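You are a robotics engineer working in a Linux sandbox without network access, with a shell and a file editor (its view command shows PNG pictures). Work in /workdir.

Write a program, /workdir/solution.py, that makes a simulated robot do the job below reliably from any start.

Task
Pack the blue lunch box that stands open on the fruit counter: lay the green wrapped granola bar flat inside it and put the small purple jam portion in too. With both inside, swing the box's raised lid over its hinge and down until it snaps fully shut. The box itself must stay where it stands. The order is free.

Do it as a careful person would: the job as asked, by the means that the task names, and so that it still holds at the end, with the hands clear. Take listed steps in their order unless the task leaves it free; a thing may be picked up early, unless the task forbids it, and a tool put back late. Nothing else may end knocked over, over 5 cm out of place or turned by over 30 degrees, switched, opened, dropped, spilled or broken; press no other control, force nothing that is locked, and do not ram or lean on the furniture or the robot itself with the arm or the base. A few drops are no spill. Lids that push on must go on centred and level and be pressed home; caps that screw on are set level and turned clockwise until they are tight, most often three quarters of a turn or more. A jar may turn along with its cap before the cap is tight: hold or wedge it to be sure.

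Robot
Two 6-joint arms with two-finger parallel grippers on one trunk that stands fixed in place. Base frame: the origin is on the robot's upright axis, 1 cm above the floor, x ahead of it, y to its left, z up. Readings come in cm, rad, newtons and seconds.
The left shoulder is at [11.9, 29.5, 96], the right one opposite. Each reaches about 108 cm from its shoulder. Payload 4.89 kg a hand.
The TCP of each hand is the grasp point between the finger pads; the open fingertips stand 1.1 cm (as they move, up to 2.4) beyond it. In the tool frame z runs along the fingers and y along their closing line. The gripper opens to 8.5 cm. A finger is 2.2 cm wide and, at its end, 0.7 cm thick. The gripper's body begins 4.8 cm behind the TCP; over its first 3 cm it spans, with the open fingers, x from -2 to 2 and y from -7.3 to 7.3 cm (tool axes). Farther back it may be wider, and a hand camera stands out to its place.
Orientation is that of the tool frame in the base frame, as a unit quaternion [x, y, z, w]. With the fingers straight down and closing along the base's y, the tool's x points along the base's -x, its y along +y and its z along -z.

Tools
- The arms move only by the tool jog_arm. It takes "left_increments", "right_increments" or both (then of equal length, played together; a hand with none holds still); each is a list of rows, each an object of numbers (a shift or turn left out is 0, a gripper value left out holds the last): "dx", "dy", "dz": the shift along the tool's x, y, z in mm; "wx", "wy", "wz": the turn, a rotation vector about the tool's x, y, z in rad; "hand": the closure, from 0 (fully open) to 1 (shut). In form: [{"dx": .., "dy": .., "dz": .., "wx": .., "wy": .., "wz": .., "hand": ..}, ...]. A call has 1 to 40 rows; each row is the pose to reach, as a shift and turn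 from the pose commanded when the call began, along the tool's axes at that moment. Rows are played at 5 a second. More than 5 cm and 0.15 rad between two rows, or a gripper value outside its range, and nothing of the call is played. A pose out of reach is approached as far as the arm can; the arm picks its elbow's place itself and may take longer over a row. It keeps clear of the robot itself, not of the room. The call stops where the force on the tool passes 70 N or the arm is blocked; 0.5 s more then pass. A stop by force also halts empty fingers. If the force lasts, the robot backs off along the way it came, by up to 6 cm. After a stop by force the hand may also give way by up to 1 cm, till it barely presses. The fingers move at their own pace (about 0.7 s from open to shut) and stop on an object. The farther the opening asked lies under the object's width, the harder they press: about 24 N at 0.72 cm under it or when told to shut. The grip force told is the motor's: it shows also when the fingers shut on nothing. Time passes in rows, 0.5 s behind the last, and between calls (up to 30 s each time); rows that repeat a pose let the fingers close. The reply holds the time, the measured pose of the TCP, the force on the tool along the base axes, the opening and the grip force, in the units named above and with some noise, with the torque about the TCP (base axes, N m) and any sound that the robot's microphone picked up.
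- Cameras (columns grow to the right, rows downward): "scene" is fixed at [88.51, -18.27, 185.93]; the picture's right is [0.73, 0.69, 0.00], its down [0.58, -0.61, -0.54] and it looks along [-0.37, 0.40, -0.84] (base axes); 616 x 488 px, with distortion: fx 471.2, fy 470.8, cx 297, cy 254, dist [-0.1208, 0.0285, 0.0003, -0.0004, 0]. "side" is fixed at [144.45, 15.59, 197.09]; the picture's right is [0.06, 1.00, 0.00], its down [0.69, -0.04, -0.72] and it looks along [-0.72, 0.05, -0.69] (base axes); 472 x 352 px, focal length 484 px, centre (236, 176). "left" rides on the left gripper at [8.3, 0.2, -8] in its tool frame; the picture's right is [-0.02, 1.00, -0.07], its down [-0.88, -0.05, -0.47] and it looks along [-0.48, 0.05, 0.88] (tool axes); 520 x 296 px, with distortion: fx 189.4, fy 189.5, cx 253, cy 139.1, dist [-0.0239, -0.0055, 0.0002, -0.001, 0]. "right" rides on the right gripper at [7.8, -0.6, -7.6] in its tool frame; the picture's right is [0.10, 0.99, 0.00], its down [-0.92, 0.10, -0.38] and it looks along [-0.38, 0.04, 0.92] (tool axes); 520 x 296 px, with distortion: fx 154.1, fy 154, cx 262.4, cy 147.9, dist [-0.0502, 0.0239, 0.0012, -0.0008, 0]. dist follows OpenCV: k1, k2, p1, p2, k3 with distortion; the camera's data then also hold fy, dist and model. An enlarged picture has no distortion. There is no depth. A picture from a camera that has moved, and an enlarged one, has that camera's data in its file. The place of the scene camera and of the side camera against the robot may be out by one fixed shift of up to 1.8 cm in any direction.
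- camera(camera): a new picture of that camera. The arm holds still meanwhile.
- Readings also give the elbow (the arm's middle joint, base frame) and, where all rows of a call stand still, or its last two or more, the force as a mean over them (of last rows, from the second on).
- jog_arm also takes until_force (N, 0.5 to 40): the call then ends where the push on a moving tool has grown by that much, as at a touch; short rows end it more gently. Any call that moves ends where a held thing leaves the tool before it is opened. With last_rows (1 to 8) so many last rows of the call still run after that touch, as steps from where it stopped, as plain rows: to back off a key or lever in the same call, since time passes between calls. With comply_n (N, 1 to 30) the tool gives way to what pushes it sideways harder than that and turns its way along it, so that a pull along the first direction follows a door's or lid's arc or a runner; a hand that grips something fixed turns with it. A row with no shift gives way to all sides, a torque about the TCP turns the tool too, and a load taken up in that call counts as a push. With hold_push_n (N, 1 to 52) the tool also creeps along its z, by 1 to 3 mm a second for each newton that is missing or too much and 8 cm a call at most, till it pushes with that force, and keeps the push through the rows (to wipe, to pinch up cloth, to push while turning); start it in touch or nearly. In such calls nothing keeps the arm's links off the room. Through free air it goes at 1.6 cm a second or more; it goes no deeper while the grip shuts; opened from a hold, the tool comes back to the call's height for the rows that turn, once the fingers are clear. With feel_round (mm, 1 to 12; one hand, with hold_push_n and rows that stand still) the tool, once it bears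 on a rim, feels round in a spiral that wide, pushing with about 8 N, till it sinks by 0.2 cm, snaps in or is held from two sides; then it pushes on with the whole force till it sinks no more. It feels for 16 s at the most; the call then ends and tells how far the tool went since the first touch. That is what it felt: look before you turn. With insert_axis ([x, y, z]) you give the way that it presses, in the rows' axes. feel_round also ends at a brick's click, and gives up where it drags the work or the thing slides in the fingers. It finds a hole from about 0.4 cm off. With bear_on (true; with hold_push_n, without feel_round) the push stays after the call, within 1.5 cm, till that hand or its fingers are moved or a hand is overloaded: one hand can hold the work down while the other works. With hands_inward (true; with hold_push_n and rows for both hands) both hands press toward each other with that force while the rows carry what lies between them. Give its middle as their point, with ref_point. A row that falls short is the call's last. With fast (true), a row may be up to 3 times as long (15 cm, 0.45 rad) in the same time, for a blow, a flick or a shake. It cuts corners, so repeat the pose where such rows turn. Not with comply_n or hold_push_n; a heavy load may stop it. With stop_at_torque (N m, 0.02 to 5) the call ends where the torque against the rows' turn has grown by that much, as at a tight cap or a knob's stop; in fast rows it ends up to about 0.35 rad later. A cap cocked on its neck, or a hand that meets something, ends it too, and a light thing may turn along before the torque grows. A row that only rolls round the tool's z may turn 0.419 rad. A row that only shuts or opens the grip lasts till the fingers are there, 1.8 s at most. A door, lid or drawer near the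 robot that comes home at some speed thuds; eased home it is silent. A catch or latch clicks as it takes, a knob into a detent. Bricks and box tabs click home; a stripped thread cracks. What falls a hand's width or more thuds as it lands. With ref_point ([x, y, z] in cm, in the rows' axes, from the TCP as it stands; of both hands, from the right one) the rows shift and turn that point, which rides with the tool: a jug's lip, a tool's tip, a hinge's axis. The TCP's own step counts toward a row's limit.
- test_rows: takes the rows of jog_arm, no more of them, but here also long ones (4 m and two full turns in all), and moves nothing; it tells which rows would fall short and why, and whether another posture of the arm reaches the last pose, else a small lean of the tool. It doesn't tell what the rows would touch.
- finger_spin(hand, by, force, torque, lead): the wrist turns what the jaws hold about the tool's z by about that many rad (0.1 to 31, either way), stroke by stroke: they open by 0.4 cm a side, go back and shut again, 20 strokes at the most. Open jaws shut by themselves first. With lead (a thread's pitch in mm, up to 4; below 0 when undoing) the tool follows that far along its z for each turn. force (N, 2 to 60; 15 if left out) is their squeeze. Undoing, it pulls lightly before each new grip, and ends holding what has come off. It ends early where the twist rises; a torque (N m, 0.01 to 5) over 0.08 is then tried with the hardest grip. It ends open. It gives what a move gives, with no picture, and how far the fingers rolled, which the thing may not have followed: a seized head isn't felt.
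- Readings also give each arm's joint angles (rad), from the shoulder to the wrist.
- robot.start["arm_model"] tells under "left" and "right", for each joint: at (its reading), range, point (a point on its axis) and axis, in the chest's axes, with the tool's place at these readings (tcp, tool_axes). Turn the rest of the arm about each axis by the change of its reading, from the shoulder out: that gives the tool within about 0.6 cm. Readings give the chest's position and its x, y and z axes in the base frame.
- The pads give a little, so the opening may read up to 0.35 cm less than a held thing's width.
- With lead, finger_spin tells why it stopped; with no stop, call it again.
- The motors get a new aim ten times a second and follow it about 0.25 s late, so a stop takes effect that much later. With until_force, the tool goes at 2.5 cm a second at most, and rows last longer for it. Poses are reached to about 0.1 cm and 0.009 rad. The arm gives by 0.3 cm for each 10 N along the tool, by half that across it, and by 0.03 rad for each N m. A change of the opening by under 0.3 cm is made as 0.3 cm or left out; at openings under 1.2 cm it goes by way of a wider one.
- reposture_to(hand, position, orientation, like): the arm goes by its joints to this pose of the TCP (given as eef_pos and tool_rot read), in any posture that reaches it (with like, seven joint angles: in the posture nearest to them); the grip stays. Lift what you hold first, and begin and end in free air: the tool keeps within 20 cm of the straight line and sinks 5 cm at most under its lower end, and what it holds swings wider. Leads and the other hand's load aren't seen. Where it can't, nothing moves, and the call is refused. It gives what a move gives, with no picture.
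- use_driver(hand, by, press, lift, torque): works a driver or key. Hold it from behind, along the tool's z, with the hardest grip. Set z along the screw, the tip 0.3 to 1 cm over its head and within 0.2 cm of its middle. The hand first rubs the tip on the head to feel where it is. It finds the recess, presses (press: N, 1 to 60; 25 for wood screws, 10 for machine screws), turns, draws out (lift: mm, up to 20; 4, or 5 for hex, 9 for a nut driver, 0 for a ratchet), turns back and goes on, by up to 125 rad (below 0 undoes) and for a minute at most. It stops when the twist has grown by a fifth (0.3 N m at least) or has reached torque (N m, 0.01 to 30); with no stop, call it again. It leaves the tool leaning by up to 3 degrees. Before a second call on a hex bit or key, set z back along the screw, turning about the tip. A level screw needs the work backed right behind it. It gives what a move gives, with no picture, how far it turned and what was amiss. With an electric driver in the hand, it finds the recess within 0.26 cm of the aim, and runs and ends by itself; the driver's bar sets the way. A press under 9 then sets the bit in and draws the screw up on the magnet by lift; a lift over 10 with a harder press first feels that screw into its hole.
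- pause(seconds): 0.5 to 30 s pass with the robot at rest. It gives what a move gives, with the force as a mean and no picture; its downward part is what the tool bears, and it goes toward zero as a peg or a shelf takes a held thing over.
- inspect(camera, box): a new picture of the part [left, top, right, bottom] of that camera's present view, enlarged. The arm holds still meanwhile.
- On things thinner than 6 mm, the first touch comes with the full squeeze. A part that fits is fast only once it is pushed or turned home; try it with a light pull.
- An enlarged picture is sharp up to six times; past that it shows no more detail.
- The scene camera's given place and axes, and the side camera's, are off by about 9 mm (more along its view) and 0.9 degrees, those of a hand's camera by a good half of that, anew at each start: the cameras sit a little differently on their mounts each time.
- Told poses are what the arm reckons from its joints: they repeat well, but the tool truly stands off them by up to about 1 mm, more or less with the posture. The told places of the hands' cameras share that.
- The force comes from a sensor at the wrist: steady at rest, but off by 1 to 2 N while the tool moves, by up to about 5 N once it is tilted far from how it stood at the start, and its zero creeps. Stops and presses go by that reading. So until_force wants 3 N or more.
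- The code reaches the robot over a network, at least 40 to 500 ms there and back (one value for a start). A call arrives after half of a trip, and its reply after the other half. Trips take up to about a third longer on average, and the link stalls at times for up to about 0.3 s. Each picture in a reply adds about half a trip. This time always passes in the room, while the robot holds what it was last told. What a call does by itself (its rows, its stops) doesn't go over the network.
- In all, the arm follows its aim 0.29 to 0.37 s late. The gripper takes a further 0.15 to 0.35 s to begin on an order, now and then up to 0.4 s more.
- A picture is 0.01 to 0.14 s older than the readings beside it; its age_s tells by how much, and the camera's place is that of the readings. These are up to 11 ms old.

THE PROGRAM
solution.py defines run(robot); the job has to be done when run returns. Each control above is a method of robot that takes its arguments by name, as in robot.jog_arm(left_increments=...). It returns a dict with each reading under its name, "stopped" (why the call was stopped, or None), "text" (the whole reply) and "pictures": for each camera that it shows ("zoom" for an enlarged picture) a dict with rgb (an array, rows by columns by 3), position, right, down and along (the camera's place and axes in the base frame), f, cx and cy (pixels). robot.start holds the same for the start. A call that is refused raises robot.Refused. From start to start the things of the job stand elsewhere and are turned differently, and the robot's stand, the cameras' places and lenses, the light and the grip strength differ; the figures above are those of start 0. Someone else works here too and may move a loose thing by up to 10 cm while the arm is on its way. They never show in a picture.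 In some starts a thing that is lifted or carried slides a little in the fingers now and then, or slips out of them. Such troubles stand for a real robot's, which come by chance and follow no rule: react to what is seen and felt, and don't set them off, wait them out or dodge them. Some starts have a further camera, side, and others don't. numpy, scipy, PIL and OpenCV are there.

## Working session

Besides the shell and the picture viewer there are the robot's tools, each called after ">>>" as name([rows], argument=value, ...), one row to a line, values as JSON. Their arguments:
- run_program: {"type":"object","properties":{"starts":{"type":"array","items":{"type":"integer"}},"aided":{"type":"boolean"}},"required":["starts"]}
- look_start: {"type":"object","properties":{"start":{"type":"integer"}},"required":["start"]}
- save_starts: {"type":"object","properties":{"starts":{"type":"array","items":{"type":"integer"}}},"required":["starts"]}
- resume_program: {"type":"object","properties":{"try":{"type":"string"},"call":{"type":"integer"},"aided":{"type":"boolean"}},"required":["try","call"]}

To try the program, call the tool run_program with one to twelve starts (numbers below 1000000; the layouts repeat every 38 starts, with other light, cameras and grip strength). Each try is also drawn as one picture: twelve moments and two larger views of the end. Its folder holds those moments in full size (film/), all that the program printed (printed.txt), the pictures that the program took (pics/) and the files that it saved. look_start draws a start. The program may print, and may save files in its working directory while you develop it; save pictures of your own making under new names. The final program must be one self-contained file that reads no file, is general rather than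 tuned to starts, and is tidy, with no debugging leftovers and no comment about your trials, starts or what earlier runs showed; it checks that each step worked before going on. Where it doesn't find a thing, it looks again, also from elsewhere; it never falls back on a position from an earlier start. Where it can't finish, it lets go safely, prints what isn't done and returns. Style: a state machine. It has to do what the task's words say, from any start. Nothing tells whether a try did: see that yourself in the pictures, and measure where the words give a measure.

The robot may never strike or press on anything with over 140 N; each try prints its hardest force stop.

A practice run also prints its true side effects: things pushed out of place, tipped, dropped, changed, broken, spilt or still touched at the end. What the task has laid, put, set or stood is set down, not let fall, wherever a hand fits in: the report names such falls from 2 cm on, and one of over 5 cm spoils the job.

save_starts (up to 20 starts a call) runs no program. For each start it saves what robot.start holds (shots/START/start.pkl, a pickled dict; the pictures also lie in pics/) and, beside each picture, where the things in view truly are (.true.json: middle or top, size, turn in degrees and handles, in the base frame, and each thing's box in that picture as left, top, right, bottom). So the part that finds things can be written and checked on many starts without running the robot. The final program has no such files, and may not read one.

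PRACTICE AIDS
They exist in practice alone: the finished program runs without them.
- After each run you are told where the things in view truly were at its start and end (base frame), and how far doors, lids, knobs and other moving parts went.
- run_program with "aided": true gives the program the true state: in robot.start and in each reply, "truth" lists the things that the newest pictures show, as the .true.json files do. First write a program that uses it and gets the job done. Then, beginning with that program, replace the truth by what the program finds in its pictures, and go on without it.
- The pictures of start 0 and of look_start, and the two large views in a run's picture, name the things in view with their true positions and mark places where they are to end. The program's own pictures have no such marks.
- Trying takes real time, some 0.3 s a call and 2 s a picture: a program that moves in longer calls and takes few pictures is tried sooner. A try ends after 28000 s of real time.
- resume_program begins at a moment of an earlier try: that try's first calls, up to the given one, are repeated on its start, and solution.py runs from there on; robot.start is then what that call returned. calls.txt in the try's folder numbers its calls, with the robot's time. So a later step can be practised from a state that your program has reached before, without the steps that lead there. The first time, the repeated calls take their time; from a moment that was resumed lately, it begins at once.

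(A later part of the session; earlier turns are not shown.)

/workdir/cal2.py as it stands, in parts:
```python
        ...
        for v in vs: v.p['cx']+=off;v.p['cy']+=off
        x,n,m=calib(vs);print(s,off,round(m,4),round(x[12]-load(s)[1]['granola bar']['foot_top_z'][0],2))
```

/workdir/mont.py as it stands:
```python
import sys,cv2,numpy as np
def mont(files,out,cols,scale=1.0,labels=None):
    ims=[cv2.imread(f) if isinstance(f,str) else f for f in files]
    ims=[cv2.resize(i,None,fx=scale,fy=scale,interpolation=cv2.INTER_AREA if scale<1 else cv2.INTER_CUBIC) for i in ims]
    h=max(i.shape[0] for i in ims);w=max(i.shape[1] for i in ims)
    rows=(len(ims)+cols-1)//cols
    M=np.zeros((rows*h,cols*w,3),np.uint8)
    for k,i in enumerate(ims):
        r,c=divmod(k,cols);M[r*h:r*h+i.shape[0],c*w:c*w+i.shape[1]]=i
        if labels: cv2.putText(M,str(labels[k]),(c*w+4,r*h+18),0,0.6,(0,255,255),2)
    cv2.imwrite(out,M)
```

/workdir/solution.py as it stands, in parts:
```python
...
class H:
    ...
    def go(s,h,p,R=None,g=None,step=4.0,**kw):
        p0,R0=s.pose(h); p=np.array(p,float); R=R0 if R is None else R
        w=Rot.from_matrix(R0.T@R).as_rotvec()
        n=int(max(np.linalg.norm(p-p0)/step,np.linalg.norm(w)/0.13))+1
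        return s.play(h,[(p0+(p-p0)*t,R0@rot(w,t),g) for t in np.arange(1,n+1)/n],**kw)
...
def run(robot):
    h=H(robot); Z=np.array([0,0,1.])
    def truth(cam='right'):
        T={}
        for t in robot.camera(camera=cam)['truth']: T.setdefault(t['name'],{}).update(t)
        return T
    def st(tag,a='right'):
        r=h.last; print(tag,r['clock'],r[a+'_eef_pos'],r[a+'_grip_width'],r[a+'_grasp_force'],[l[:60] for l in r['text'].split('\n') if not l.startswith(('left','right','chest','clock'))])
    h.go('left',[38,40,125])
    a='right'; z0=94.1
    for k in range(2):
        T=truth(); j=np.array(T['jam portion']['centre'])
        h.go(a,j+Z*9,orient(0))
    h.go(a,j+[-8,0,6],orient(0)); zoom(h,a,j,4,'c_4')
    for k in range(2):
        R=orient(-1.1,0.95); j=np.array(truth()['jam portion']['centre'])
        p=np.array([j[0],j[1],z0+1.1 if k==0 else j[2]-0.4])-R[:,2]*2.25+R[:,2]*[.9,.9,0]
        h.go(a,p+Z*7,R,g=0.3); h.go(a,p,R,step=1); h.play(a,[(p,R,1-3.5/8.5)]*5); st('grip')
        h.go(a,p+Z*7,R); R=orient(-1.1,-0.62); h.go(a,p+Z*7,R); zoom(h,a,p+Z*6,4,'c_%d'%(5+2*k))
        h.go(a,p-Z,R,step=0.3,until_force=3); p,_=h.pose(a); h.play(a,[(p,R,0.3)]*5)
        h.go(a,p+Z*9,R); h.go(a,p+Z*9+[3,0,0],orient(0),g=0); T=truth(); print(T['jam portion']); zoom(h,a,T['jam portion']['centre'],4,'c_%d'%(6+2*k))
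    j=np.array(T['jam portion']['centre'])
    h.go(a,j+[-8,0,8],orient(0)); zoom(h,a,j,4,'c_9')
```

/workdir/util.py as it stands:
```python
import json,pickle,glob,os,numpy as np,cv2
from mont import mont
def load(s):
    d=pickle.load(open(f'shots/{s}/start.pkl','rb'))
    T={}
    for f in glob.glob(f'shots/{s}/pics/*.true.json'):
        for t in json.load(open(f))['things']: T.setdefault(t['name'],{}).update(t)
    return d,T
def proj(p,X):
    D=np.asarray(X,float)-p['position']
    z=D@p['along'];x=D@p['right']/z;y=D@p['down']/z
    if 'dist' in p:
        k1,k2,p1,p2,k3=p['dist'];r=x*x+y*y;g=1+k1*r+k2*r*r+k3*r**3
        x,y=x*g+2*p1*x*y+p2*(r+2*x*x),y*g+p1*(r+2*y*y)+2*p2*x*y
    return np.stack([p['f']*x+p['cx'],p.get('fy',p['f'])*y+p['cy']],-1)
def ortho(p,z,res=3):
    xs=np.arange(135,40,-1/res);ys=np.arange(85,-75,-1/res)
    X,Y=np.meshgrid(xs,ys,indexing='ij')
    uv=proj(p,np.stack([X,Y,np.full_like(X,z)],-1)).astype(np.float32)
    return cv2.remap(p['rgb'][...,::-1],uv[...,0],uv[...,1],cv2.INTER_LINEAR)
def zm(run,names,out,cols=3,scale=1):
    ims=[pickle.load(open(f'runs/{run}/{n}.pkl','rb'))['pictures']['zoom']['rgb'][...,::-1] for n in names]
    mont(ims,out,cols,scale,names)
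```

View /workdir/v/a.png

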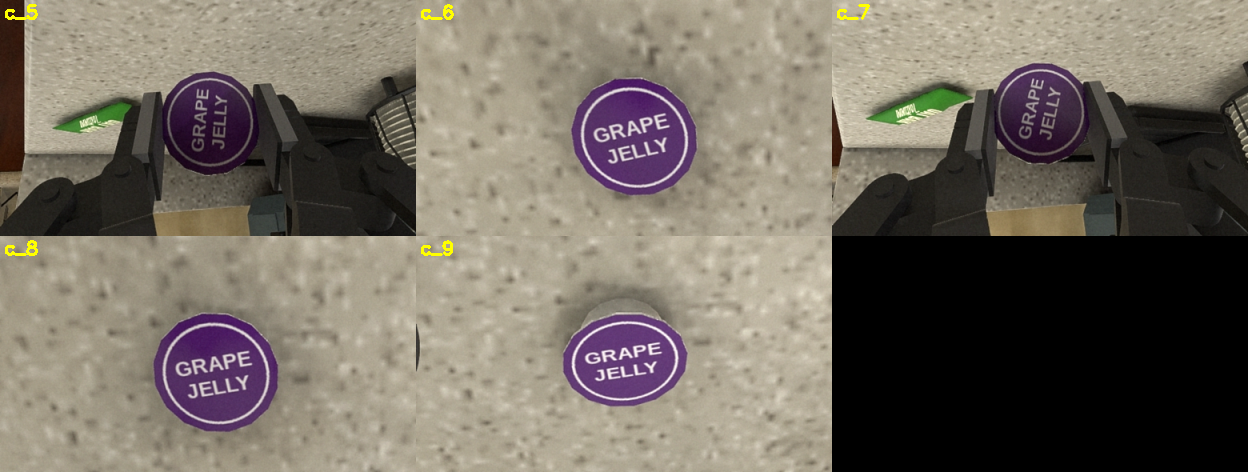

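```bash
mkdir -p /workdir/src && cd /workdir/src && cat > 1_geometry.py <<'E'
"""Pack the granola bar and the jam portion into the lunch box and snap its lid shut.

Both hands first survey the counter. Its speckle, seen from many sides, calibrates the hand
cameras and gives the counter's height and a map of the free space. Shape models are fitted to
the outlines of the coloured things. Grips, places and routes are chosen against these models,
and a state machine (Packer, at the end) carries them out and checks every step.

Lengths are in cm, angles in rad, forces in N. A pose is a 4 x 4 matrix in the base frame.
"""
import itertools
from dataclasses import dataclass, replace
from enum import Enum, auto

import cv2
import numpy as np
from scipy import ndimage, stats
from scipy.optimize import least_squares
from scipy.spatial.transform import Rotation

X, Y, Z = np.eye(3)

OPEN = 8.5           # the gripper's full opening
FINGER_HALF = 1.1    # half the width of a finger
HOVER = 5.6          # height over a grip or a place from which the hand goes straight down
GRIP_PLAY = 1.5      # how much wider than a thing the fingers come down around it
RELEASE_PLAY = 0.8   # the same where there is little room, as in the box
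TOUCH = 3.5          # the force that counts as a touch
IMPOSSIBLE = 1e3     # the cost of a pose that the arm can't take


class Setback(Exception):
    """A step went wrong in a way that is worth another try."""


class Failure(Exception):
    """The job can't be finished."""


# ---------------------------------------------------------------------------------- geometry

def norm(vectors):
    return np.linalg.norm(vectors, axis=-1)


def unit(vectors):
    return vectors / (norm(vectors)[..., None] + 1e-9)


def grid(*values):
    """All combinations of the given values, as one flat array for each."""
    return [column.ravel() for column in np.meshgrid(*values, indexing="ij")]


def shift(offset):
    offset = np.asarray(offset, float)
    pose = np.tile(np.eye(4), offset.shape[:-1] + (1, 1))
    pose[..., :3, 3] = offset
    return pose


def turn(axis, angle=1.0):
    vector = np.multiply.outer(angle, axis)
    pose = shift(np.zeros_like(vector))
    pose[..., :3, :3] = Rotation.from_rotvec(vector).as_matrix()
    return pose


def pose_from(position, *axes):
    pose = shift(position)
    pose[..., :3, :3] = np.stack(axes, -1)
    return pose


def origin(pose):
    return pose[..., :3, 3]


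def heading(pose):
    return np.arctan2(pose[..., 1, 0], pose[..., 0, 0])


def angle_between(first, second):
    trace = (first[..., :3, :3] * second[..., :3, :3]).sum((-1, -2))
    return np.arccos(np.clip((trace - 1) / 2, -1, 1))


def to_world(pose, points):
    return points @ np.swapaxes(pose[..., :3, :3], -1, -2) + pose[..., None, :3, 3]


def to_local(pose, points):
    return (points - pose[:3, 3]) @ pose[:3, :3]


def pointing_down(yaw, lean=0.0):
    """The tool's axes with the camera behind and the fingertips leaning ahead, facing yaw."""
    return turn(Z, yaw) @ turn(Y, np.pi - lean)


def rounded_ring(half_x, half_y, radius, height):
    """Points around a level rounded rectangle."""
    arc = np.linspace(0, np.pi / 2, 6)
    corner = np.c_[half_x + radius * (np.cos(arc) - 1), half_y + radius * (np.sin(arc) - 1),
                   np.full(len(arc), height)]
    return np.concatenate([corner * [i, j, 1] for i in (1, -1) for j in (1, -1)])


def corner_distance(first, second):
    """Signed distance from the overlap of two regions whose borders meet at right angles."""
    outside = np.hypot(np.maximum(first, 0), np.maximum(second, 0))
    return outside + np.minimum(np.maximum(first, second), 0)


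def ring_distance(points, half_x, half_y, radius):
    """Signed distance from a rounded rectangle, seen from above."""
    return corner_distance(np.abs(points[..., 0]) - half_x + radius,
                           np.abs(points[..., 1]) - half_y + radius) - radius


def crowding(gap, margin):
    """The cost of a gap: none from the margin on, 1 at a touch, steep beyond."""
    return np.clip(1 - gap / margin, 0, 1) ** 3 + 4 * np.maximum(-gap, 0) / margin


# ------------------------------------------------------------------------------------ things

@dataclass(eq=False)
class Box:
    """The lunch box. Its x runs along the hinge and its y toward it; sizes are at scale 1."""
    pose: np.ndarray
    scale: float
    lid: float

    colour = "blue"
    HINGE = np.array([0.0, 7.05, 4.5])
    RIM = (10.35, 6.85, 2.6)
    FLOOR_HALF = np.array([9.1, 5.5])
    FLOOR_Z, RIM_Z, TOP_Z = 0.4, 4.3, 7.4
    PUSH_POINT = np.array([0.0, -4.0, TOP_Z])
    TRAY_HULL = np.r_[rounded_ring(9.3, 5.8, 2.0, 0.0), rounded_ring(9.7, 6.2, 2.0, 1.1),
                      rounded_ring(*RIM, 4.1)]
    LID_HULL = np.r_[rounded_ring(10.3, 6.8, 2.2, 4.65), rounded_ring(9.9, 6.4, 2.0, 6.85),
                     rounded_ring(8.45, 4.95, 1.1, TOP_Z)]

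    @property
    def frame(self):
        return self.pose @ np.diag([self.scale] * 3 + [1.0])

    @property
    def swing(self):
        return shift(self.HINGE) @ turn(X, -self.lid) @ shift(-self.HINGE)

    @property
    def floor(self):
        return self.pose[2, 3] + self.FLOOR_Z

    @property
    def push_point(self):
        return to_world(self.frame @ self.swing, self.PUSH_POINT[None])[0]

    def hulls(self):
        return [to_world(self.frame, self.TRAY_HULL),
                to_world(self.frame @ self.swing, self.LID_HULL)]

    def rim_distance(self, points):
        return ring_distance(to_local(self.pose, points) / self.scale, *self.RIM) * self.scale

    def distance(self, points):
        """Distance from the walls and the lid; the floor doesn't count."""
        tray = to_local(self.pose, points) / self.scale
        ring = ring_distance(tray, *self.RIM)
        thickness = 0.35 + 0.9 * np.clip(1 - tray[..., 2] / self.RIM_Z, 0, 1)
        walls = corner_distance(np.maximum(ring, -ring - thickness), tray[..., 2] - self.RIM_Z)
        lid = to_local(self.swing, tray) + 0.35 * Y
        ring = ring_distance(lid, 10.35, 7.25, 2.4)
        shell = corner_distance(ring, np.abs(lid[..., 2] - 5.85) - 1.55)
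        hollow = corner_distance(ring + 1.2, lid[..., 2] - 6.3)
        return np.minimum(walls, np.maximum(shell, -hollow)) * self.scale

    def varied(self, change):
        """The box after a change of x, y, yaw, scale and the lid's angle."""
        pose = self.pose @ shift([change[0], change[1], 0]) @ turn(Z, change[2])
        return Box(pose, self.scale + change[3], self.lid + change[4])


@dataclass(eq=False)
class Item:
    """A thing to pack. The pose is that of its middle, or None while it isn't found."""
    name: str
    colour: str
    is_round: bool
    size: np.ndarray
    pose: np.ndarray = None

    @property
    def tilt(self):
        return np.arccos(min(abs(self.pose[2, 2]), 1.0))

    @property
    def foot(self):
        return self.pose[2, 3] - self.size[2] / 2

    def hulls(self):
        """What shows in colour: the foil on the cup, the whole of the pillow pack."""
        x, y, z = self.size / 2
        if self.is_round:
            points = rounded_ring(y, y, 0.99 * y, z)
        else:
            points = np.r_[np.stack(grid([-x, x], [-y, y], [0.0]), -1),
                           np.stack(grid([-x, x], [-y, y], [-z, z]), -1) * [0.6, 0.45, 1]]
        return [to_world(self.pose, points)]

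    def balls(self):
        """Balls (x, y, z, radius) along its border, in its own frame."""
        x, y, radius = self.size / 2
        if self.is_round:
            centres = turn(Z, np.arange(8) * np.pi / 4)[:, :3, 0] * (y - radius)
        else:
            centres = np.stack(grid(np.linspace(radius - x, x - radius, 5),
                                    [radius - y, y - radius], [0.0]), -1)
        return np.c_[centres, np.full(len(centres), radius)]

    def distance(self, points):
        x, y, z = self.size / 2
        points = to_local(self.pose, points)
        return corner_distance(ring_distance(points, x, y, y if self.is_round else 0.0),
                               np.abs(points[..., 2]) - z)

    def varied(self, change):
        """The thing after a shift and a turn in its own frame and a relative change of size."""
        return replace(self, pose=self.pose @ shift(change[:3]) @ turn(change[3:6]),
                       size=self.size * [1 + change[6], 1 + change[6], 1])

    def resting(self, height):
        """The thing lying level on a surface of this height."""
        middle = [*origin(self.pose)[:2], height + self.size[2] / 2]
        return replace(self, pose=shift(middle) @ turn(Z, heading(self.pose)))


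BAR = Item("granola bar", "green", False, np.array([12.5, 4.0, 1.6]))
JAM = Item("jam portion", "purple", True, np.array([4.4, 4.4, 1.7]))


E
cat > 2_vision.py <<'E'
# ------------------------------------------------------------------------------------ vision

# Lowest hue, highest hue (degrees) and lowest saturation, after white balance.
COLOURS = {"blue": (195, 243, 0.33), "green": (85, 170, 0.28), "purple": (248, 305, 0.16)}
CELL = 0.25
MAP_X, MAP_Y = np.meshgrid(np.arange(42, 116, CELL), np.arange(-80, 92, CELL), indexing="ij")


def blur(image, sigma):
    return cv2.GaussianBlur(image, (0, 0), sigma)


def square(size):
    return np.ones((size, size), np.uint8)


class View:
    """An undistorted picture with its camera, and the balls of the hand that hides parts of it."""

    def __init__(self, picture, arm=None, hand=np.zeros((0, 4))):
        self.rgb = picture["rgb"].astype(np.float32)
        self.extent = np.array(self.rgb.shape[1::-1])
        self.focal, self.centre = picture["f"], np.array([picture["cx"], picture["cy"]])
        self.told = pose_from(*(picture[key] for key in ("position", "right", "down", "along")))
        self.arm, self.hand = arm, hand
        self.masks = self._colour_masks()

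    def _colour_masks(self):
        image = blur(self.rgb, 0.7)
        high, low = image.max(-1), image.min(-1)
        grey = (low > 0.6 * high) & (high > np.median(high)) & (high < 250)
        white = np.median(image[grey], 0) if grey.any() else np.float32(200)
        hue, saturation, value = cv2.split(cv2.cvtColor(image / white, cv2.COLOR_RGB2HSV))
        masks = {}
        for colour, (first, last, palest) in COLOURS.items():
            chroma = saturation * value * ((hue > first) & (hue < last) & (saturation > palest))
            mask = chroma > np.maximum(0.07, 0.45 * cv2.dilate(chroma, square(5)))
            masks[colour] = mask.astype(np.uint8)
        return masks

    @property
    def pose(self):
        return self.told @ self.arm.mount_error if self.arm else self.told

    def project(self, points):
        local = to_local(self.pose, points)
        return local[..., :2] / np.maximum(local[..., 2:], 0.5) * self.focal + self.centre

    def rays(self, pixels):
        local = np.c_[(pixels - self.centre) / self.focal, np.ones(len(pixels))]
        return unit(local @ self.pose[:3, :3].T)

    def onto_plane(self, pixels, height):
        eye, rays = origin(self.pose), self.rays(pixels)
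        return eye + rays * (height - eye[2]) / np.minimum(rays[:, 2:], -1e-3)

    def shows(self, pixels):
        return ((pixels > 2) & (pixels < self.extent - 3)).all(-1)

    def blobs(self, colour):
        """The borders of the patches of a colour, as pixels."""
        mask = cv2.morphologyEx(self.masks[colour], cv2.MORPH_CLOSE, square(3))
        borders, _ = cv2.findContours(mask, cv2.RETR_EXTERNAL, cv2.CHAIN_APPROX_NONE)
        return [border[:, 0] for border in borders
                if cv2.contourArea(border) > max(12, 0.7 * len(border))]

    def outline(self, thing):
        """Pixels on the thing's own outline, not where the hand or the picture cuts it off."""
        model = self.project(np.concatenate(thing.hulls()))
        reach = 2.0 * self.focal / norm(origin(self.pose) - origin(thing.pose))
        blobs = [blob for blob in self.blobs(thing.colour)
                 if hull_distance(model, blob).min() < reach]
        if not blobs:
            return np.zeros((0, 2))
        pixels = np.concatenate(blobs).astype(float)
        if isinstance(thing, Item):
            pixels = pixels[hull_distance(pixels, pixels) > -1.5]
        balls = self.hand[:, :3] - origin(self.pose)
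        aside = norm(np.cross(self.rays(pixels)[:, None], balls))
        pixels = pixels[self.shows(pixels) & (aside > self.hand[:, 3] + 0.45).all(1)]
        return pixels[::len(pixels) // 100 + 1]

    def from_above(self, height):
        """The picture laid on the map at this height: log colours, speckle, and where it holds."""
        points = np.stack([MAP_X, MAP_Y, np.full_like(MAP_X, height)], -1)
        pixels = self.project(points).astype(np.float32)
        seen = self.shows(pixels) & (unit(origin(self.pose) - points)[..., 2] > 0.42)
        image = cv2.remap(np.log(self.rgb + 10), pixels, None, cv2.INTER_LINEAR,
                          borderMode=cv2.BORDER_REPLICATE)
        grey = image.mean(-1)
        speckle = blur(grey, 0.9) - blur(grey, 2.5)
        return image, speckle / (np.sqrt(blur(speckle ** 2, 3)) + 0.002) * seen, seen


def hull_distance(corners, pixels):
    """How far the pixels lie outside the convex hull of the corners; negative inside."""
    hull = corners[cv2.convexHull(corners.astype(np.float32), returnPoints=False).ravel()]
    normals = unit(np.roll(hull, -1, 0) - hull)[:, ::-1] * [1, -1]
    return (pixels @ normals.T - (hull * normals).sum(1)).max(1)


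def fit(thing, views, freedom):
    """Fit a thing to its outlines; freedom tells how far each number of varied() may go.

    Returns the fitted thing and the share of the outline that it explains.
    """
    outlines = [(view, view.outline(thing)) for view in views]
    outlines = [(view, pixels) for view, pixels in outlines if len(pixels) >= 12]
    if not outlines:
        return thing, 0.0

    def misses(steps):
        hulls = thing.varied(steps * freedom).hulls()
        return np.concatenate([
            (np.min([hull_distance(view.project(hull), pixels) for hull in hulls], 0) + 0.4)
            * to_local(view.pose, origin(thing.pose))[2].clip(8) / view.focal
            for view, pixels in outlines])

    def residuals(steps, tolerance):
        miss = misses(steps) / tolerance
        return np.r_[0.3 * np.sign(miss) * np.sqrt(np.log1p(miss ** 2)), steps]

    steps = np.zeros(len(freedom))
    for tolerance in (0.6, 0.12):
        steps = least_squares(residuals, steps, args=(tolerance,), max_nfev=25, ftol=1e-4).x
    return thing.varied(steps * freedom), np.mean(np.abs(misses(steps)) < 0.35)


def spot_box(views, level):
    """A first guess at the open box: the one that best covers what is blue in the pictures."""
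    views = [view for view in views if view.masks["blue"].mean() > 0.003]
    if not views:
        return None
    points = np.stack(grid(MAP_X[::6, 0], MAP_Y[0, ::6], [level + 2.0]), -1)
    votes = np.zeros(len(points))
    for view in views:
        pixels = view.project(points)
        blue = ndimage.map_coordinates(view.masks["blue"], pixels.T[::-1], order=0)
        votes += view.shows(pixels) * (blue - 0.4)
    middle = np.median(points[votes >= votes.max() - 0.3 * abs(votes.max())], 0) - 2.0 * Z

    def mismatch(box):
        total, hulls = 0.0, box.hulls()
        for view in views:
            blue = view.masks["blue"][::4, ::4]
            drawn = np.zeros(blue.shape, np.uint8)
            for hull in hulls:
                corners = np.round(view.project(hull) / 4).astype(np.int32)
                cv2.fillConvexPoly(drawn, cv2.convexHull(corners), 1)
            total += (drawn ^ blue).sum() / ((drawn | blue).sum() + 1)
        return total

    return min((Box(shift(middle) @ turn(Z, yaw) @ shift([x, y, 0]), 1.0, lid)
                for yaw, x, y, lid in zip(*grid(np.arange(24) * np.pi / 12, [-2, 0, 2],
                                                [-3, -1, 1], [1.55, 1.85]))), key=mismatch)


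def spot_item(item, views, room):
    """A first guess at an item: where patches of its colour and size agree on the counter."""
    poses, weights = [], []
    for view in views:
        for blob in view.blobs(item.colour):
            border = view.onto_plane(blob, room.level + item.size[2] * 0.8)
            middle, sides, degrees = cv2.minAreaRect(border[:, :2].astype(np.float32))
            middle = np.array([*middle, room.level + item.size[2] / 2])
            ratios = np.sort(sides)[::-1] / item.size[:2]
            if room.on_counter(middle) and 0.3 < ratios[0] < 1.5 and 0.35 < ratios[1] < 1.9:
                yaw = np.radians(degrees + 90 * (sides[1] > sides[0]))
                poses.append(shift(middle) @ turn(Z, yaw))
                weights.append(np.minimum(ratios, 1 / ratios).prod() ** 2)
    if not poses:
        return None
    middles, weights = origin(np.array(poses)), np.array(weights)
    support = (norm(middles[:, None] - middles) < 3) @ weights
    return replace(item, pose=poses[np.argmax(support * weights)])


def peak_offset(before, at, after):
    return (after - before) / (2 * (2 * at - before - after) + 1e-9)


def match_speckle(views, height, search):
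    """Patches of counter found in two views: (view, pixels, other view, pixels) for each pair."""
    half, matches = 14, []
    rim = half + search
    flat = [(view, *view.from_above(height)[1:]) for view in views]
    cells = list(itertools.product(*(range(rim, size - rim, 20) for size in MAP_X.shape)))
    for (one, speckle, seen), (other, rival, also_seen) in itertools.combinations(flat, 2):
        both, pairs = cv2.erode((seen & also_seen).astype(np.uint8), square(2 * half + 1)), []
        for row, col in (cell for cell in cells if both[cell]):
            patch = speckle[row - half:row + half + 1, col - half:col + half + 1]
            field = rival[row - rim:row + rim + 1, col - rim:col + rim + 1]
            score = cv2.matchTemplate(field, patch, cv2.TM_CCOEFF_NORMED)
            i, j = np.unravel_index(score.argmax(), score.shape)
            rest = score.copy()
            rest[max(i - 2, 0):i + 3, max(j - 2, 0):j + 3] = 0
            inner = min(i, j) > 0 and max(i, j) < 2 * search
            if inner and score[i, j] > max(0.4, rest.max() / 0.7):
                here = np.array([MAP_X[row, col], MAP_Y[row, col], height])
                step = np.array([i - search + peak_offset(*score[i - 1:i + 2, j]),
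                                 j - search + peak_offset(*score[i, j - 1:j + 2]), 0])
                pairs.append((one.project(here), other.project(here + step * CELL)))
        if pairs:
            first, second = np.swapaxes(pairs, 0, 1)
            matches.append((one, first, other, second))
    return matches


def count_matches(matches):
    return sum(len(match[1]) for match in matches)


def calibrate(views, arms, heights):
    """Set the arms' mount errors so that the views agree on the counter; return its height."""
    spread = np.array([0.5, 0.5, 0.8, 0.01, 0.01, 0.01])

    def residuals(values, matches):
        for arm, error in zip(arms, values[1:].reshape(-1, 6) * spread):
            arm.mount_error = shift(error[:3]) @ turn(error[3:])
        misses = [one.onto_plane(first, values[0]) - other.onto_plane(second, values[0])
                  for one, first, other, second in matches]
        return np.r_[np.concatenate(misses)[:, :2].ravel() / 0.1, values[1:]]

    height = max(heights, key=lambda height: count_matches(match_speckle(views[::2], height, 8)))
    values = np.r_[height, np.zeros(6 * len(arms))]
    for search in (16, 4):
        matches = match_speckle(views, values[0], search)
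        if count_matches(matches) < 40:
            raise Setback("the counter's surface doesn't show in the pictures")
        values = least_squares(residuals, values, args=(matches,), loss="cauchy").x
        misfit = np.median(np.abs(residuals(values, matches)))
    if misfit > 2:
        raise Setback("the pictures don't agree on the counter's surface")
    return values[0]


def bare_counter(views, level):
    """For each view, the map cells where it shows the counter's colour and another's speckle."""
    images, speckles, seen = zip(*(view.from_above(level) for view in views))
    means = [blur(speckle, 4) for speckle in speckles]
    powers = [blur(speckle ** 2, 4) - mean ** 2 for speckle, mean in zip(speckles, means)]
    bare = np.zeros((len(views),) + MAP_X.shape, bool)
    for i, j in itertools.combinations(range(len(views)), 2):
        if norm(origin(views[i].pose) - origin(views[j].pose)) > 6:
            shared = blur(speckles[i] * speckles[j], 4) - means[i] * means[j]
            alike = shared > 0.6 * np.sqrt(np.abs(powers[i] * powers[j]) + 0.01)
            bare[[i, j]] |= alike & seen[i] & seen[j]
    for cells, image in zip(bare, images):
        if cells.any():
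            tint = blur(image, 1.5) - np.median(image[cells], 0)
            cells &= (np.ptp(tint, axis=-1) < 0.22) & (np.abs(tint.mean(-1)) < 0.6)
    return bare


def large_patches(mask, cells):
    labels, _ = ndimage.label(mask)
    return mask & (np.bincount(labels.ravel()) >= cells)[labels]


class Room:
    """The counter, and how high things may stand on it; what wasn't seen free counts as taken."""

    TALL = 48
    STEP = round(1 / CELL)

    def __init__(self, views, level):
        self.level = level
        self.cells = np.stack([MAP_X, MAP_Y, np.full_like(MAP_X, level + 1)],
                              -1)[::self.STEP, ::self.STEP]
        bare = bare_counter(views, level)
        surface = large_patches(ndimage.binary_opening(bare.sum(0) >= 2, square(5)), 1200)
        if surface.sum() * CELL ** 2 < 800:
            raise Setback("too little of the counter was seen")
        self._find_borders(surface)
        self.heights = np.full(self.cells.shape[:2], self.TALL)
        for height in range(20, -1, -2):
            for view, cells in zip(views, bare & surface):
                eye = origin(view.pose)
                if eye[2] > level + height + 4:
                    behind = eye + (self.cells - eye) / (1 - height / (eye[2] - level))
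                    index = np.moveaxis((behind - self.cells[0, 0])[..., :2] / CELL, -1, 0)
                    self.heights[ndimage.map_coordinates(cells, index, order=0)] = height
        depth = self.depth(self.cells)
        self.heights[(depth < -5) | ((depth < 5) & (self.beyond_ends(self.cells) < 0))] = 0
        self.heights[~large_patches(self.heights > 0, 10)] = 0
        self.field = None

    def _find_borders(self, surface):
        columns = np.flatnonzero(surface.any(0))[::4]
        front = MAP_X[surface[:, columns].argmax(0), 0]
        slope, offset = stats.siegelslopes(front, MAP_Y[0, columns])
        self.edge = shift([offset, 0, self.level]) @ turn(Z, -np.arctan(slope))
        along = to_local(self.edge, self.cells[surface[::self.STEP, ::self.STEP]])[:, 1]
        self.ends = np.percentile(along, [0.5, 99.5])

    def depth(self, points):
        """How far behind the counter's front edge the points lie."""
        return to_local(self.edge, points)[..., 0]

    def beyond_ends(self, points):
        along = to_local(self.edge, points)[..., 1]
        return np.maximum(self.ends[0] - along, along - self.ends[1])

    def on_counter(self, point):
        return -2 < self.depth(point) < 50 and self.beyond_ends(point) < 6

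    def spots(self, depths, spacing):
        """Points spread over the counter."""
        along = np.arange(self.ends[0] + 15, self.ends[1] - 10, spacing)
        return to_world(self.edge, np.stack(grid(along, depths, [0.0]), -1)[:, [1, 0, 2]])

    def clear(self, cells):
        """Take cells off the map, because a thing with a model of its own stands there."""
        if self.heights[cells].any():
            self.heights[cells] = 0
            self.heights[~large_patches(self.heights > 0, 10)] = 0
            self.field = None

    def distance(self, points):
        if self.field is None:
            solid = np.arange(self.TALL) < self.heights[..., None]
            self.field = np.where(solid, 0.5 - ndimage.distance_transform_edt(solid),
                                  ndimage.distance_transform_edt(~solid) - 0.5)
        index = np.moveaxis(points - self.cells[0, 0], -1, 0)
        return ndimage.map_coordinates(self.field, index, order=1, mode="nearest")


E
cat > 3_arm.py <<'E'
# -------------------------------------------------------------------------------------- arms

def tip_length(opening):
    """How far the fingertips stand beyond the TCP; their linkage swings on an arc."""
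    return np.sqrt(5.75 ** 2 - (opening / 2 - 0.57) ** 2) - 3.33


def finger_balls(opening):
    """Balls (x, y, z, radius) that fill the fingers, in the tool's frame."""
    y, z = opening / 2, tip_length(opening)
    quarter = np.array([[0.7, y + 0.4, z - 0.4, 0.42], [0.7, y + 0.45, z - 1.3, 0.47],
                        [0.4, y + 0.75, z - 2.2, 0.75], [0.4, y + 0.75, z - 3.3, 0.75],
                        [0.7, y + 1.7, z - 5.2, 1.4], [0.6, y / 2 + 4.0, z / 2 - 6.4, 1.3],
                        [0.3, 5.6, -6.4 - 0.28 * opening, 1.5]])
    return np.concatenate([quarter * [i, j, 1, 1] for i in (1, -1) for j in (1, -1)])


class Arm:
    """One arm: its readings, kinematics, camera and moves.

    Routes are laid out in six coordinates: the TCP, the level part of the tool's z, and the
    wrist's roll. Straight lines in these never cross the stop of the last joint.
    """

    def __init__(self, link, name):
        self.link, self.name = link, name
        start = link.reply
        model = start["arm_model"][name]
        joints = np.array(model["point"]) + start["chest position"]
        across = np.array(model["axis"][1])
        self.base = joints[0]
        self.wrist_aside, self.forearm_aside = (joints[[6, 4]] - self.base) @ across
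        self.upper_arm = norm(np.cross(joints[3] - joints[1], across))
        self.forearm = norm(np.cross(joints[4] - joints[3], across))
        self.wrist_length = norm(joints[6] - joints[5])
        self.hand_length = norm(np.subtract(model["tcp"], model["point"][6]))
        self.roll_limit = np.abs(model["range"][6]).min() - 0.12
        self.lens = start["pictures"][name]
        self.mount = np.linalg.inv(self.tool) @ View(self.lens).told
        self.mount_error = np.eye(4)
        self.rest = shift([36, np.clip(self.base[1], -30, 40), self.base[2] + 28])
        self.rest = self.rest @ pointing_down(0.0)
        self.load = None  # the held item, with its pose in the tool's frame

    @property
    def tool(self):
        axes = Rotation.from_quat(self.link.reply[f"{self.name}_tool_rot"]).as_matrix()
        return pose_from(self.link.reply[f"{self.name}_eef_pos"], *axes.T)

    @property
    def opening(self):
        return self.link.reply[f"{self.name}_grip_width"]

    @property
    def squeeze(self):
        return self.link.reply[f"{self.name}_grasp_force"]

    def _wrist(self, position, along):
        """The wrist's point, the normal of the arm's plane and the wrist's middle axis."""
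        wrist = position - along * self.hand_length
        x, y, _ = np.moveaxis(wrist - self.base, -1, 0)
        pan = np.arctan2(y, x) - np.arcsin(np.clip(self.wrist_aside / np.hypot(x, y), -1, 1))
        across = np.stack([-np.sin(pan), np.cos(pan), np.zeros_like(pan)], -1)
        return wrist, across, unit(np.cross(along, across))

    def to_coords(self, tools):
        facing, along = -tools[..., :3, 0], tools[..., :3, 2]
        _, _, ahead = self._wrist(origin(tools), along)
        roll = np.arctan2((facing * np.cross(along, ahead)).sum(-1), (facing * ahead).sum(-1))
        return np.concatenate([origin(tools), along[..., :2], roll[..., None]], -1)

    def to_tools(self, coords):
        position, lean, roll = coords[..., :3], coords[..., 3:5], coords[..., 5:]
        drop = np.sqrt(np.maximum(1 - norm(lean) ** 2, 0.05))
        along = unit(np.concatenate([lean, -drop[..., None]], -1))
        _, _, ahead = self._wrist(position, along)
        facing = ahead * np.cos(roll) + np.cross(along, ahead) * np.sin(roll)
        return pose_from(position, -facing, np.cross(facing, along), along)

    def posture(self, tools):
        """For poses of the tool: the cost of reaching them, and points along wrist and forearm."""
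        wrist, across, ahead = self._wrist(origin(tools), tools[..., :3, 2])
        knuckle = wrist - ahead * self.wrist_length
        end = knuckle + across * (self.forearm_aside - self.wrist_aside)
        span = end - self.base - across * self.forearm_aside
        length = norm(span)
        back = (self.forearm ** 2 - self.upper_arm ** 2 + length ** 2) / (2 * length)
        rise = np.sqrt(np.maximum(self.forearm ** 2 - back ** 2, 0))
        forearm = np.cross(unit(span), across) * rise[..., None] - unit(span) * back[..., None]
        points = [wrist, (wrist + knuckle) / 2, knuckle - ahead, (knuckle + end) / 2,
                  end + 0.15 * (end - knuckle), end + 0.2 * forearm, end + 0.45 * forearm]
        spare = self.upper_arm + self.forearm - length
        roll = np.abs(self.to_coords(tools)[..., 5])
        excess = np.maximum(0.8 - spare, roll - self.roll_limit)
        cost = 0.5 * np.clip(1 - spare / 4, 0, 1) ** 2 + IMPOSSIBLE * (excess > 0) * (1 + excess)
        return cost, np.stack(points, -2)

    def hand_balls(self, opening, load=None):
        """Balls that fill the hand, its camera and its load, in the tool's frame."""
        camera = origin(self.mount @ self.mount_error @ shift(-1.2 * Z))
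        body = [[0, 0, -9, 3.6], [0, 0, -12.5, 4.1], [0, 0, -16.5, 4.2], [0, 0, -20.5, 4.2],
                [-4.3, 0, -12.3, 2.1], [5.4, 0, -11.2, 1.3], [*camera, 2.2]]
        balls = np.r_[finger_balls(opening), body]
        if load:
            held = load.balls()
            balls = np.r_[balls, np.c_[to_world(load.pose, held[:, :3]), held[:, 3]]]
        return balls

    def look(self):
        """A picture by the hand's camera, with about the same field whatever its lens."""
        extent = np.array(self.lens["rgb"].shape[1::-1])
        centre = np.array([self.lens["cx"], self.lens["cy"]])
        half = extent / 2 * self.lens["f"] / 200
        window = np.r_[np.maximum(centre - half, 0), np.minimum(centre + half, extent)]
        picture = self.link.picture(self.name, window)
        balls = self.hand_balls(self.opening)
        return View(picture, self, np.c_[to_world(self.tool, balls[:, :3]), balls[:, 3]])

    def follow(self, tools, step, opening=None, until_force=None):
        """Move through the poses, by step cm a row. Returns why it stopped early, or None."""
        corners = self.to_coords(np.array([self.tool, *tools]))
        path = self.to_tools(resample(corners[None], 400)[0])
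        effort = np.maximum(norm(np.diff(origin(path), axis=0)) / step,
                            angle_between(path[1:], path[:-1]) / min(0.13, 0.06 * step + 0.02))
        effort = np.r_[0, np.cumsum(effort)]
        rows = np.arange(int(effort[-1]) + 3)
        pace = np.minimum(np.minimum(rows + 1, len(rows) - rows) / 3, 1)
        index = np.searchsorted(effort, effort[-1] * np.cumsum(pace) / pace.sum())
        path = path[np.r_[index[:-1], -1, -1]]
        for first in range(0, len(path), 40):
            moves = np.linalg.inv(self.tool) @ path[first:first + 40]
            stopped = self._jog(moves, opening, until_force)
            if stopped:
                return stopped
        return None

    def rise(self, height, step=1.2, until_force=None):
        return self.follow([shift(height * Z) @ self.tool], step, until_force=until_force)

    def set_opening(self, opening):
        self._jog(np.tile(np.eye(4), (4, 1, 1)), opening)

    def _jog(self, moves, opening=None, until_force=None):
        numbers = np.c_[10 * origin(moves), Rotation.from_matrix(moves[:, :3, :3]).as_rotvec()]
        rows = [dict(zip(("dx", "dy", "dz", "wx", "wy", "wz"), row)) for row in numbers.tolist()]
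        if opening is not None:
            rows[0]["hand"] = float(np.clip(1 - opening / OPEN, 0, 1))
        options = {"until_force": until_force} if until_force else {}
        return self.link.call("jog_arm", **{f"{self.name}_increments": rows}, **options)["stopped"]


class Link:
    """The line to the robot; it keeps the newest reply and counts the clicks heard."""

    def __init__(self, robot):
        self.robot, self.reply, self.clicks = robot, robot.start, 0

    def call(self, control, **arguments):
        try:
            self.reply = getattr(self.robot, control)(**arguments)
        except self.robot.Refused as refusal:
            raise Setback(f"{control} was refused: {refusal}") from refusal
        self.clicks += any(line.startswith("heard") and "click" in line
                           for line in self.reply["text"].splitlines())
        return self.reply

    def picture(self, camera, window):
        reply = self.call("inspect", camera=camera, box=[int(side) for side in window])
        return reply["pictures"]["zoom"]

    def fixed_views(self):
        pictures = self.robot.start["pictures"]
        return [View(self.picture(camera, [0, 0, *pictures[camera]["rgb"].shape[1::-1]]))
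                for camera in ("scene", "side") if camera in pictures]


def leg_lengths(corners):
    """The lengths of the legs of routes, with turns counted as the way that the hand sweeps."""
    return norm(np.diff(corners, axis=-2) * [1, 1, 1, 20, 20, 8]) + 1e-6


def resample(routes, count):
    """Evenly spaced points along each of the routes, which are given by their corners."""
    lengths = leg_lengths(routes)
    marks = np.linspace(0, 1, count) * lengths.sum(1, keepdims=True)
    starts = np.cumsum(lengths, 1) - lengths
    shares = np.clip((marks[:, :, None] - starts[:, None]) / lengths[:, None], 0, 1)
    return routes[:, :1] + shares @ np.diff(routes, axis=1)


E
cat > 4_plan.py <<'E'
# ---------------------------------------------------------------------------------- planning

LEANS = np.radians([0, 12, -12, 24, -24, 36, -36])
YAWS = np.arange(24) * np.pi / 12


def lean_cost(tools):
    return 6 * (1 + tools[..., 2, 2])


@dataclass(eq=False)
class Grip:
    """A way to take an item: by which arm, how wide, and the item's pose in the tool's frame."""
    arm: Arm
    opening: float
    hold: np.ndarray
    tool: np.ndarray


def holds_for(item):
    """Poses that the item may have in the hand, each with a cost."""
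    ways = [(lean, 0.0, 0.0) for lean in LEANS]
    if not item.is_round:
        ways += [(lean, along, 0.0) for lean in LEANS for along in (-2.0, 2.0)]
        ways += [(lean, 0.0, bank) for lean in LEANS[:3] for bank in (-0.13, 0.13)]
    for lean, along, bank in ways:
        _, width, height = item.size
        tip_z = 0.15 - height / 2 + FINGER_HALF * abs(np.sin(lean)) + abs(bank) * width / 2
        contact_z = 0.3 * height if item.is_round else 0.0
        back = tip_length(width) - (contact_z - tip_z) / np.cos(lean)
        tool = (shift([along, 0, contact_z]) @ turn(X, bank) @ pointing_down(0.0, lean)
                @ shift(-back * Z))
        yield np.linalg.inv(tool), lean_cost(tool) + 0.6 * abs(along) + 25 * abs(bank)


def same_poses(item, poses):
    """For each pose, those in which the item looks the same."""
    return poses[..., None, :, :] @ turn(Z, YAWS if item.is_round else YAWS[::12])


class World:
    """What is known of the scene, and the choices that follow from it."""

    def __init__(self, arms, room, box):
        self.arms, self.room, self.box = arms, room, box
        self.items = {item.name: item for item in (BAR, JAM)}
        self.bad_tools = []
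        self.random = np.random.default_rng(0)
        room.clear(box.rim_distance(room.cells) < 2.5)

    def note(self, item):
        """Take in where an item was seen; one that lies nearly level is taken to rest."""
        support = self.support(item)
        if item.tilt < 0.2 and abs(item.foot - support) < 0.7:
            item = item.resting(support)
        self.items[item.name] = item
        self.room.clear(item.distance(self.room.cells) < 1.5)
        return item

    def forget(self, item):
        self.items[item.name] = replace(item, pose=None)

    def support(self, item):
        inside = self.box.rim_distance(origin(item.pose)) < 0
        return self.box.floor if inside else self.room.level

    def is_packed(self, item):
        if item.pose is None or self.box.rim_distance(item.hulls()[0]).max() > 0.1:
            return False
        if item.is_round:
            return item.hulls()[0][:, 2].max() < self.box.floor + 4.0
        return item.tilt < 0.1 and item.foot < self.box.floor + 0.5

    def things(self, but=None):
        return [self.box] + [item for item in self.items.values()
                             if item.pose is not None and not (but and item.name == but.name)]

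    def risk(self, arm, tools, opening, things, load=None, margin=0.9):
        """The cost of each pose of the tool, by reach and by nearness to everything around."""
        cost, links = arm.posture(tools)
        balls = arm.hand_balls(opening, load)
        centres, radii = to_world(tools, balls[:, :3]), balls[:, 3]
        bulky = radii > 1
        for thing in things:
            cost = cost + crowding(thing.distance(centres) - radii, margin + bulky).sum(-1)
        headroom = centres[..., bulky, 2] - radii[bulky] - self.room.level
        cost = cost + crowding(headroom, 1.5).sum(-1)
        cost = cost + 2 * crowding(self.room.distance(centres) - radii, 2.0 + bulky).max(-1)
        cost = cost + 2 * crowding(self.room.distance(links) - 4.4, 3.0).max(-1)
        other = next(other for other in self.arms if other is not arm)
        apart = norm((centres - origin(other.rest))[..., :2]) - radii - 11
        return cost + crowding(apart, 4.0).max(-1)

    def visit_risk(self, arm, tools, opening, things, load=None):
        """The cost of coming straight down to each pose, and of having failed there before."""
        cost = sum(weight * self.risk(arm, shift(height * Z) @ tools, opening, things, load)
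                   for height, weight in ((0, 1.0), (HOVER / 2, 0.5), (HOVER, 1.0)))
        for bad in self.bad_tools:
            near = norm(origin(tools) - origin(bad)) < 1.5
            cost = cost + 4 * (near & (angle_between(tools, bad) < 0.15))
        return cost

    def route(self, arm, goal, opening):
        """Poses that lead to the goal, and the worst risk on the way.

        A load is kept low and well over the counter, so that little happens if it falls.
        """
        ends = arm.to_coords(np.array([arm.tool, goal]))
        things = self.things(but=arm.load)

        def judge(vias):
            routes = np.stack(np.broadcast_arrays(ends[0], vias[:, 0], vias[:, 1], ends[1]), 1)
            tools = arm.to_tools(resample(routes, 36))
            risk = self.risk(arm, tools, opening, things, arm.load, margin=1.6)
            toll = 0.01 + risk
            if arm.load:
                held = origin(tools @ arm.load.pose)
                toll += 0.004 * np.maximum(held[..., 2] - self.room.level - 4, 0)
                toll += 0.1 * crowding(self.room.depth(held), 12.0)
            tips = tools[..., 2, 3] - self.room.level - tip_length(opening)
            toll += crowding(tips - 1, 2.0)
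            length = leg_lengths(routes).sum(1)
            return toll.mean(1) * length + risk.max(1), risk.max(1)

        best = ends[0] + np.outer([1 / 3, 2 / 3], ends[1] - ends[0])
        span = leg_lengths(ends)[0]
        _, worst = judge(best[None])
        if worst[0] > 0.02 or (arm.load and span > 10):
            spread = np.array([9, 9, 7, 0.12, 0.12, 0.6]) * np.clip(span / 30, 0.3, 1.2)
            elite = np.array([vias + [-back, 0, up, 0, 0, 0] for vias in (best, ends)
                              for back, up in ((0, 0), (0, 6), (4, 16), (12, 22), (20, 5))])
            for shrink in 0.72 ** np.arange(8):
                noise = self.random.normal(size=(70, 2, 6)) + self.random.normal(size=(70, 1, 6))
                vias = np.r_[elite, np.tile(elite, (7, 1, 1)) + 0.7 * noise * spread * shrink]
                cost, worst = judge(vias)
                order = np.argsort(cost)[:10]
                elite, worst = vias[order], worst[order]
            best = elite[0]
        return [*arm.to_tools(best), goal], worst[0]

    def viewpoint(self, target, distance, earlier=()):
        """An arm and a pose of it from which its camera sees the target, apart from earlier."""
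        yaw, lean, right, down = grid(YAWS[::2], [-0.25, 0, 0.25, 0.5], [-0.3, 0, 0.3],
                                      [-0.25, 0.05])
        sight = unit(np.c_[right, down, np.ones_like(down)]) * distance
        around = target + np.array([[0, 0, 0], [2.5, 0, 0], [-2.5, 0, 0], [0, 2.5, 0],
                                    [0, -2.5, 0]])
        choices = []
        for arm in self.arms:
            tools = shift(target) @ pointing_down(yaw, lean) @ shift(-to_world(arm.mount, sight))
            eyes = origin(tools @ arm.mount)
            cost = self.risk(arm, tools, OPEN, self.things(), margin=2.0)
            cost += 2 * (1 - unit(eyes - target)[:, 2])
            lines = around + np.multiply.outer(np.linspace(0.1, 1, 24), eyes[:, None] - around)
            cost += (self.box.distance(lines).min(0) < 0.4).sum(-1)
            way = np.stack(np.broadcast_arrays(arm.to_coords(arm.tool), arm.to_coords(tools)), 1)
            cost += 0.012 * leg_lengths(way)[:, 0]
            for view in earlier:
                cost += 0.6 * np.maximum(0.4 * distance - norm(eyes - origin(view.pose)), 0)
            choices.append((cost.min(), arm, tools[cost.argmin()]))
        cost, arm, tool = min(choices, key=lambda choice: choice[0])
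        return (arm, tool) if cost < 15 else None

    def box_places(self, item):
        """Poses for the item on the box's floor, with costs; the bar leaves room for the jam."""
        half = self.box.FLOOR_HALF * self.box.scale
        play = np.maximum(half - item.size[:2] / 2, 0.1)
        x, y, yaw = grid(np.linspace(-play[0], play[0], 21 if item.is_round else 7),
                         np.linspace(-play[1], play[1], 15),
                         [0.0] if item.is_round else np.radians(np.arange(-18, 19, 6)))
        middles = np.c_[x, y, np.full_like(x, Box.FLOOR_Z + item.size[2] / 2)]
        poses = self.box.pose @ shift(middles) @ turn(Z, yaw)
        balls = item.balls()
        fingers = finger_balls(item.size[1] + RELEASE_PLAY)
        fingers[:, :3] = to_local(next(holds_for(item))[0], fingers[:, :3])

        def tightness(poses, balls):
            return sum(crowding(thing.distance(to_world(poses, balls[:, :3])) - balls[:, 3], 1.5)
                       for thing in self.things(but=item)).max(-1)

        cost = 2 * tightness(poses, balls)
        jam = self.items[JAM.name]
        if not item.is_round and not self.is_packed(jam):
            radius = jam.size[0] / 2
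            spots = grid(np.linspace(-1, 1, 9) * (half[0] - radius - 1.7),
                         np.linspace(-half[1], half[1], 45), [Box.FLOOR_Z + 0.8])
            spots = to_world(self.box.pose, np.stack(spots, -1))
            walls = self.box.distance(spots)
            spare = [np.minimum(walls, replace(item, pose=pose).distance(spots)).max() - radius
                     for pose in poses]
            cost += 6 * crowding(np.array(spare), 1.2)
        rank = cost + 2 * tightness(same_poses(item, poses), fingers).min(-1)
        best = np.argsort(rank + self.random.uniform(0, 0.03, len(rank)))
        best = best[:14 if item.is_round else 48]
        return poses[best], cost[best]

    def relay_places(self, item, arm, hold):
        """Poses on the open counter from which this arm can take the item so, with costs."""
        spots = self.room.spots(np.arange(9.0, 28, 3), 3.0) + item.size[2] / 2 * Z
        free = np.min([thing.distance(spots) for thing in [self.room, *self.things(but=item)]], 0)
        cost = 4 * crowding(free - item.size[0] / 2, 6.0) + crowding(self.room.depth(spots), 16.0)
        reach = np.max([norm(spots - each.base) for each in self.arms], 0)
        best = np.argsort(cost + 0.03 * reach)[:14]
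        yaws = YAWS[:1] if item.is_round else YAWS[:12:2]
        poses = (shift(spots[best])[:, None] @ turn(Z, yaws)).reshape(-1, 4, 4)
        tools = same_poses(item, poses) @ np.linalg.inv(hold)
        taking = self.visit_risk(arm, tools, item.size[1] + GRIP_PLAY, self.things(but=item))
        return poses, np.repeat(cost[best], len(yaws)) + taking.min(-1)

    def best_place(self, arm, load, places, start=None):
        """The cost and the tool's pose of the best of the places for a held item."""
        poses, costs = places
        tools = same_poses(load, poses) @ np.linalg.inv(load.pose)
        cost = costs[:, None] + self.visit_risk(arm, tools, load.size[1] + RELEASE_PLAY,
                                                self.things(but=load), load)
        if start is not None:
            way = np.stack(np.broadcast_arrays(arm.to_coords(start), arm.to_coords(tools)), -2)
            cost += 0.1 * np.sqrt(leg_lengths(way)[..., 0])
        best = np.unravel_index(cost.argmin(), cost.shape)
        return cost[best], tools[best]

    def plan_transfer(self, item, may_relay):
        """A grip for the item and the places to take it to: in the box, or else on the way."""
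        cramped = self.box.distance(origin(item.pose)) < item.size[1] / 2 + 3
        opening = item.size[1] + (RELEASE_PLAY if cramped else GRIP_PLAY)
        places = self.box_places(item)
        grips, endings = [], []
        for arm, (hold, awkward) in itertools.product(self.arms, holds_for(item)):
            tools = same_poses(item, level_across(item)) @ np.linalg.inv(hold)
            cost = awkward + self.visit_risk(arm, tools, opening, self.things(but=item))
            cost += 0.08 * np.abs(arm.to_coords(tools)[:, 5])
            grips.append((cost.min(), Grip(arm, opening, hold, tools[cost.argmin()])))
            endings.append((self.best_place(arm, replace(item, pose=hold), places)[0], awkward))
        taking, (placing, awkward) = np.array([cost for cost, _ in grips]), np.array(endings).T
        total = taking + placing
        last = np.argmin(placing + awkward)
        detour = placing[last] + awkward[last] + 1.5
        if may_relay and total.min() > taking.min() + detour:
            stops = self.relay_places(item, grips[last][1].arm, grips[last][1].hold)
            relay = np.full(len(grips), np.inf)
            for i in np.argsort(taking)[:6]:
                load = replace(item, pose=grips[i][1].hold)
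                relay[i] = taking[i] + detour + self.best_place(grips[i][1].arm, load, stops)[0]
            if relay.min() < total.min():
                total, places = relay, stops
        if total.min() >= IMPOSSIBLE:
            raise Failure(f"the {item.name} can't be brought to the box within the arms' reach")
        return grips[total.argmin()][1], places

    def plan_swing(self):
        """An arm and poses in which its shut fingers sweep the lid over from behind."""
        box = self.box
        along, back = box.pose[:3, 0], box.pose[:3, 1]
        yaw, lean, aside = grid(YAWS, LEANS, [0.0, -5.0, 5.0])
        hands = pointing_down(yaw, lean) @ shift(-tip_length(0.0) * Z)
        stages = [replace(box, lid=angle) for angle in np.linspace(box.lid, 0.22, 10)]
        tips = [stage.push_point + back * FINGER_HALF * np.sin(stage.lid) for stage in stages]
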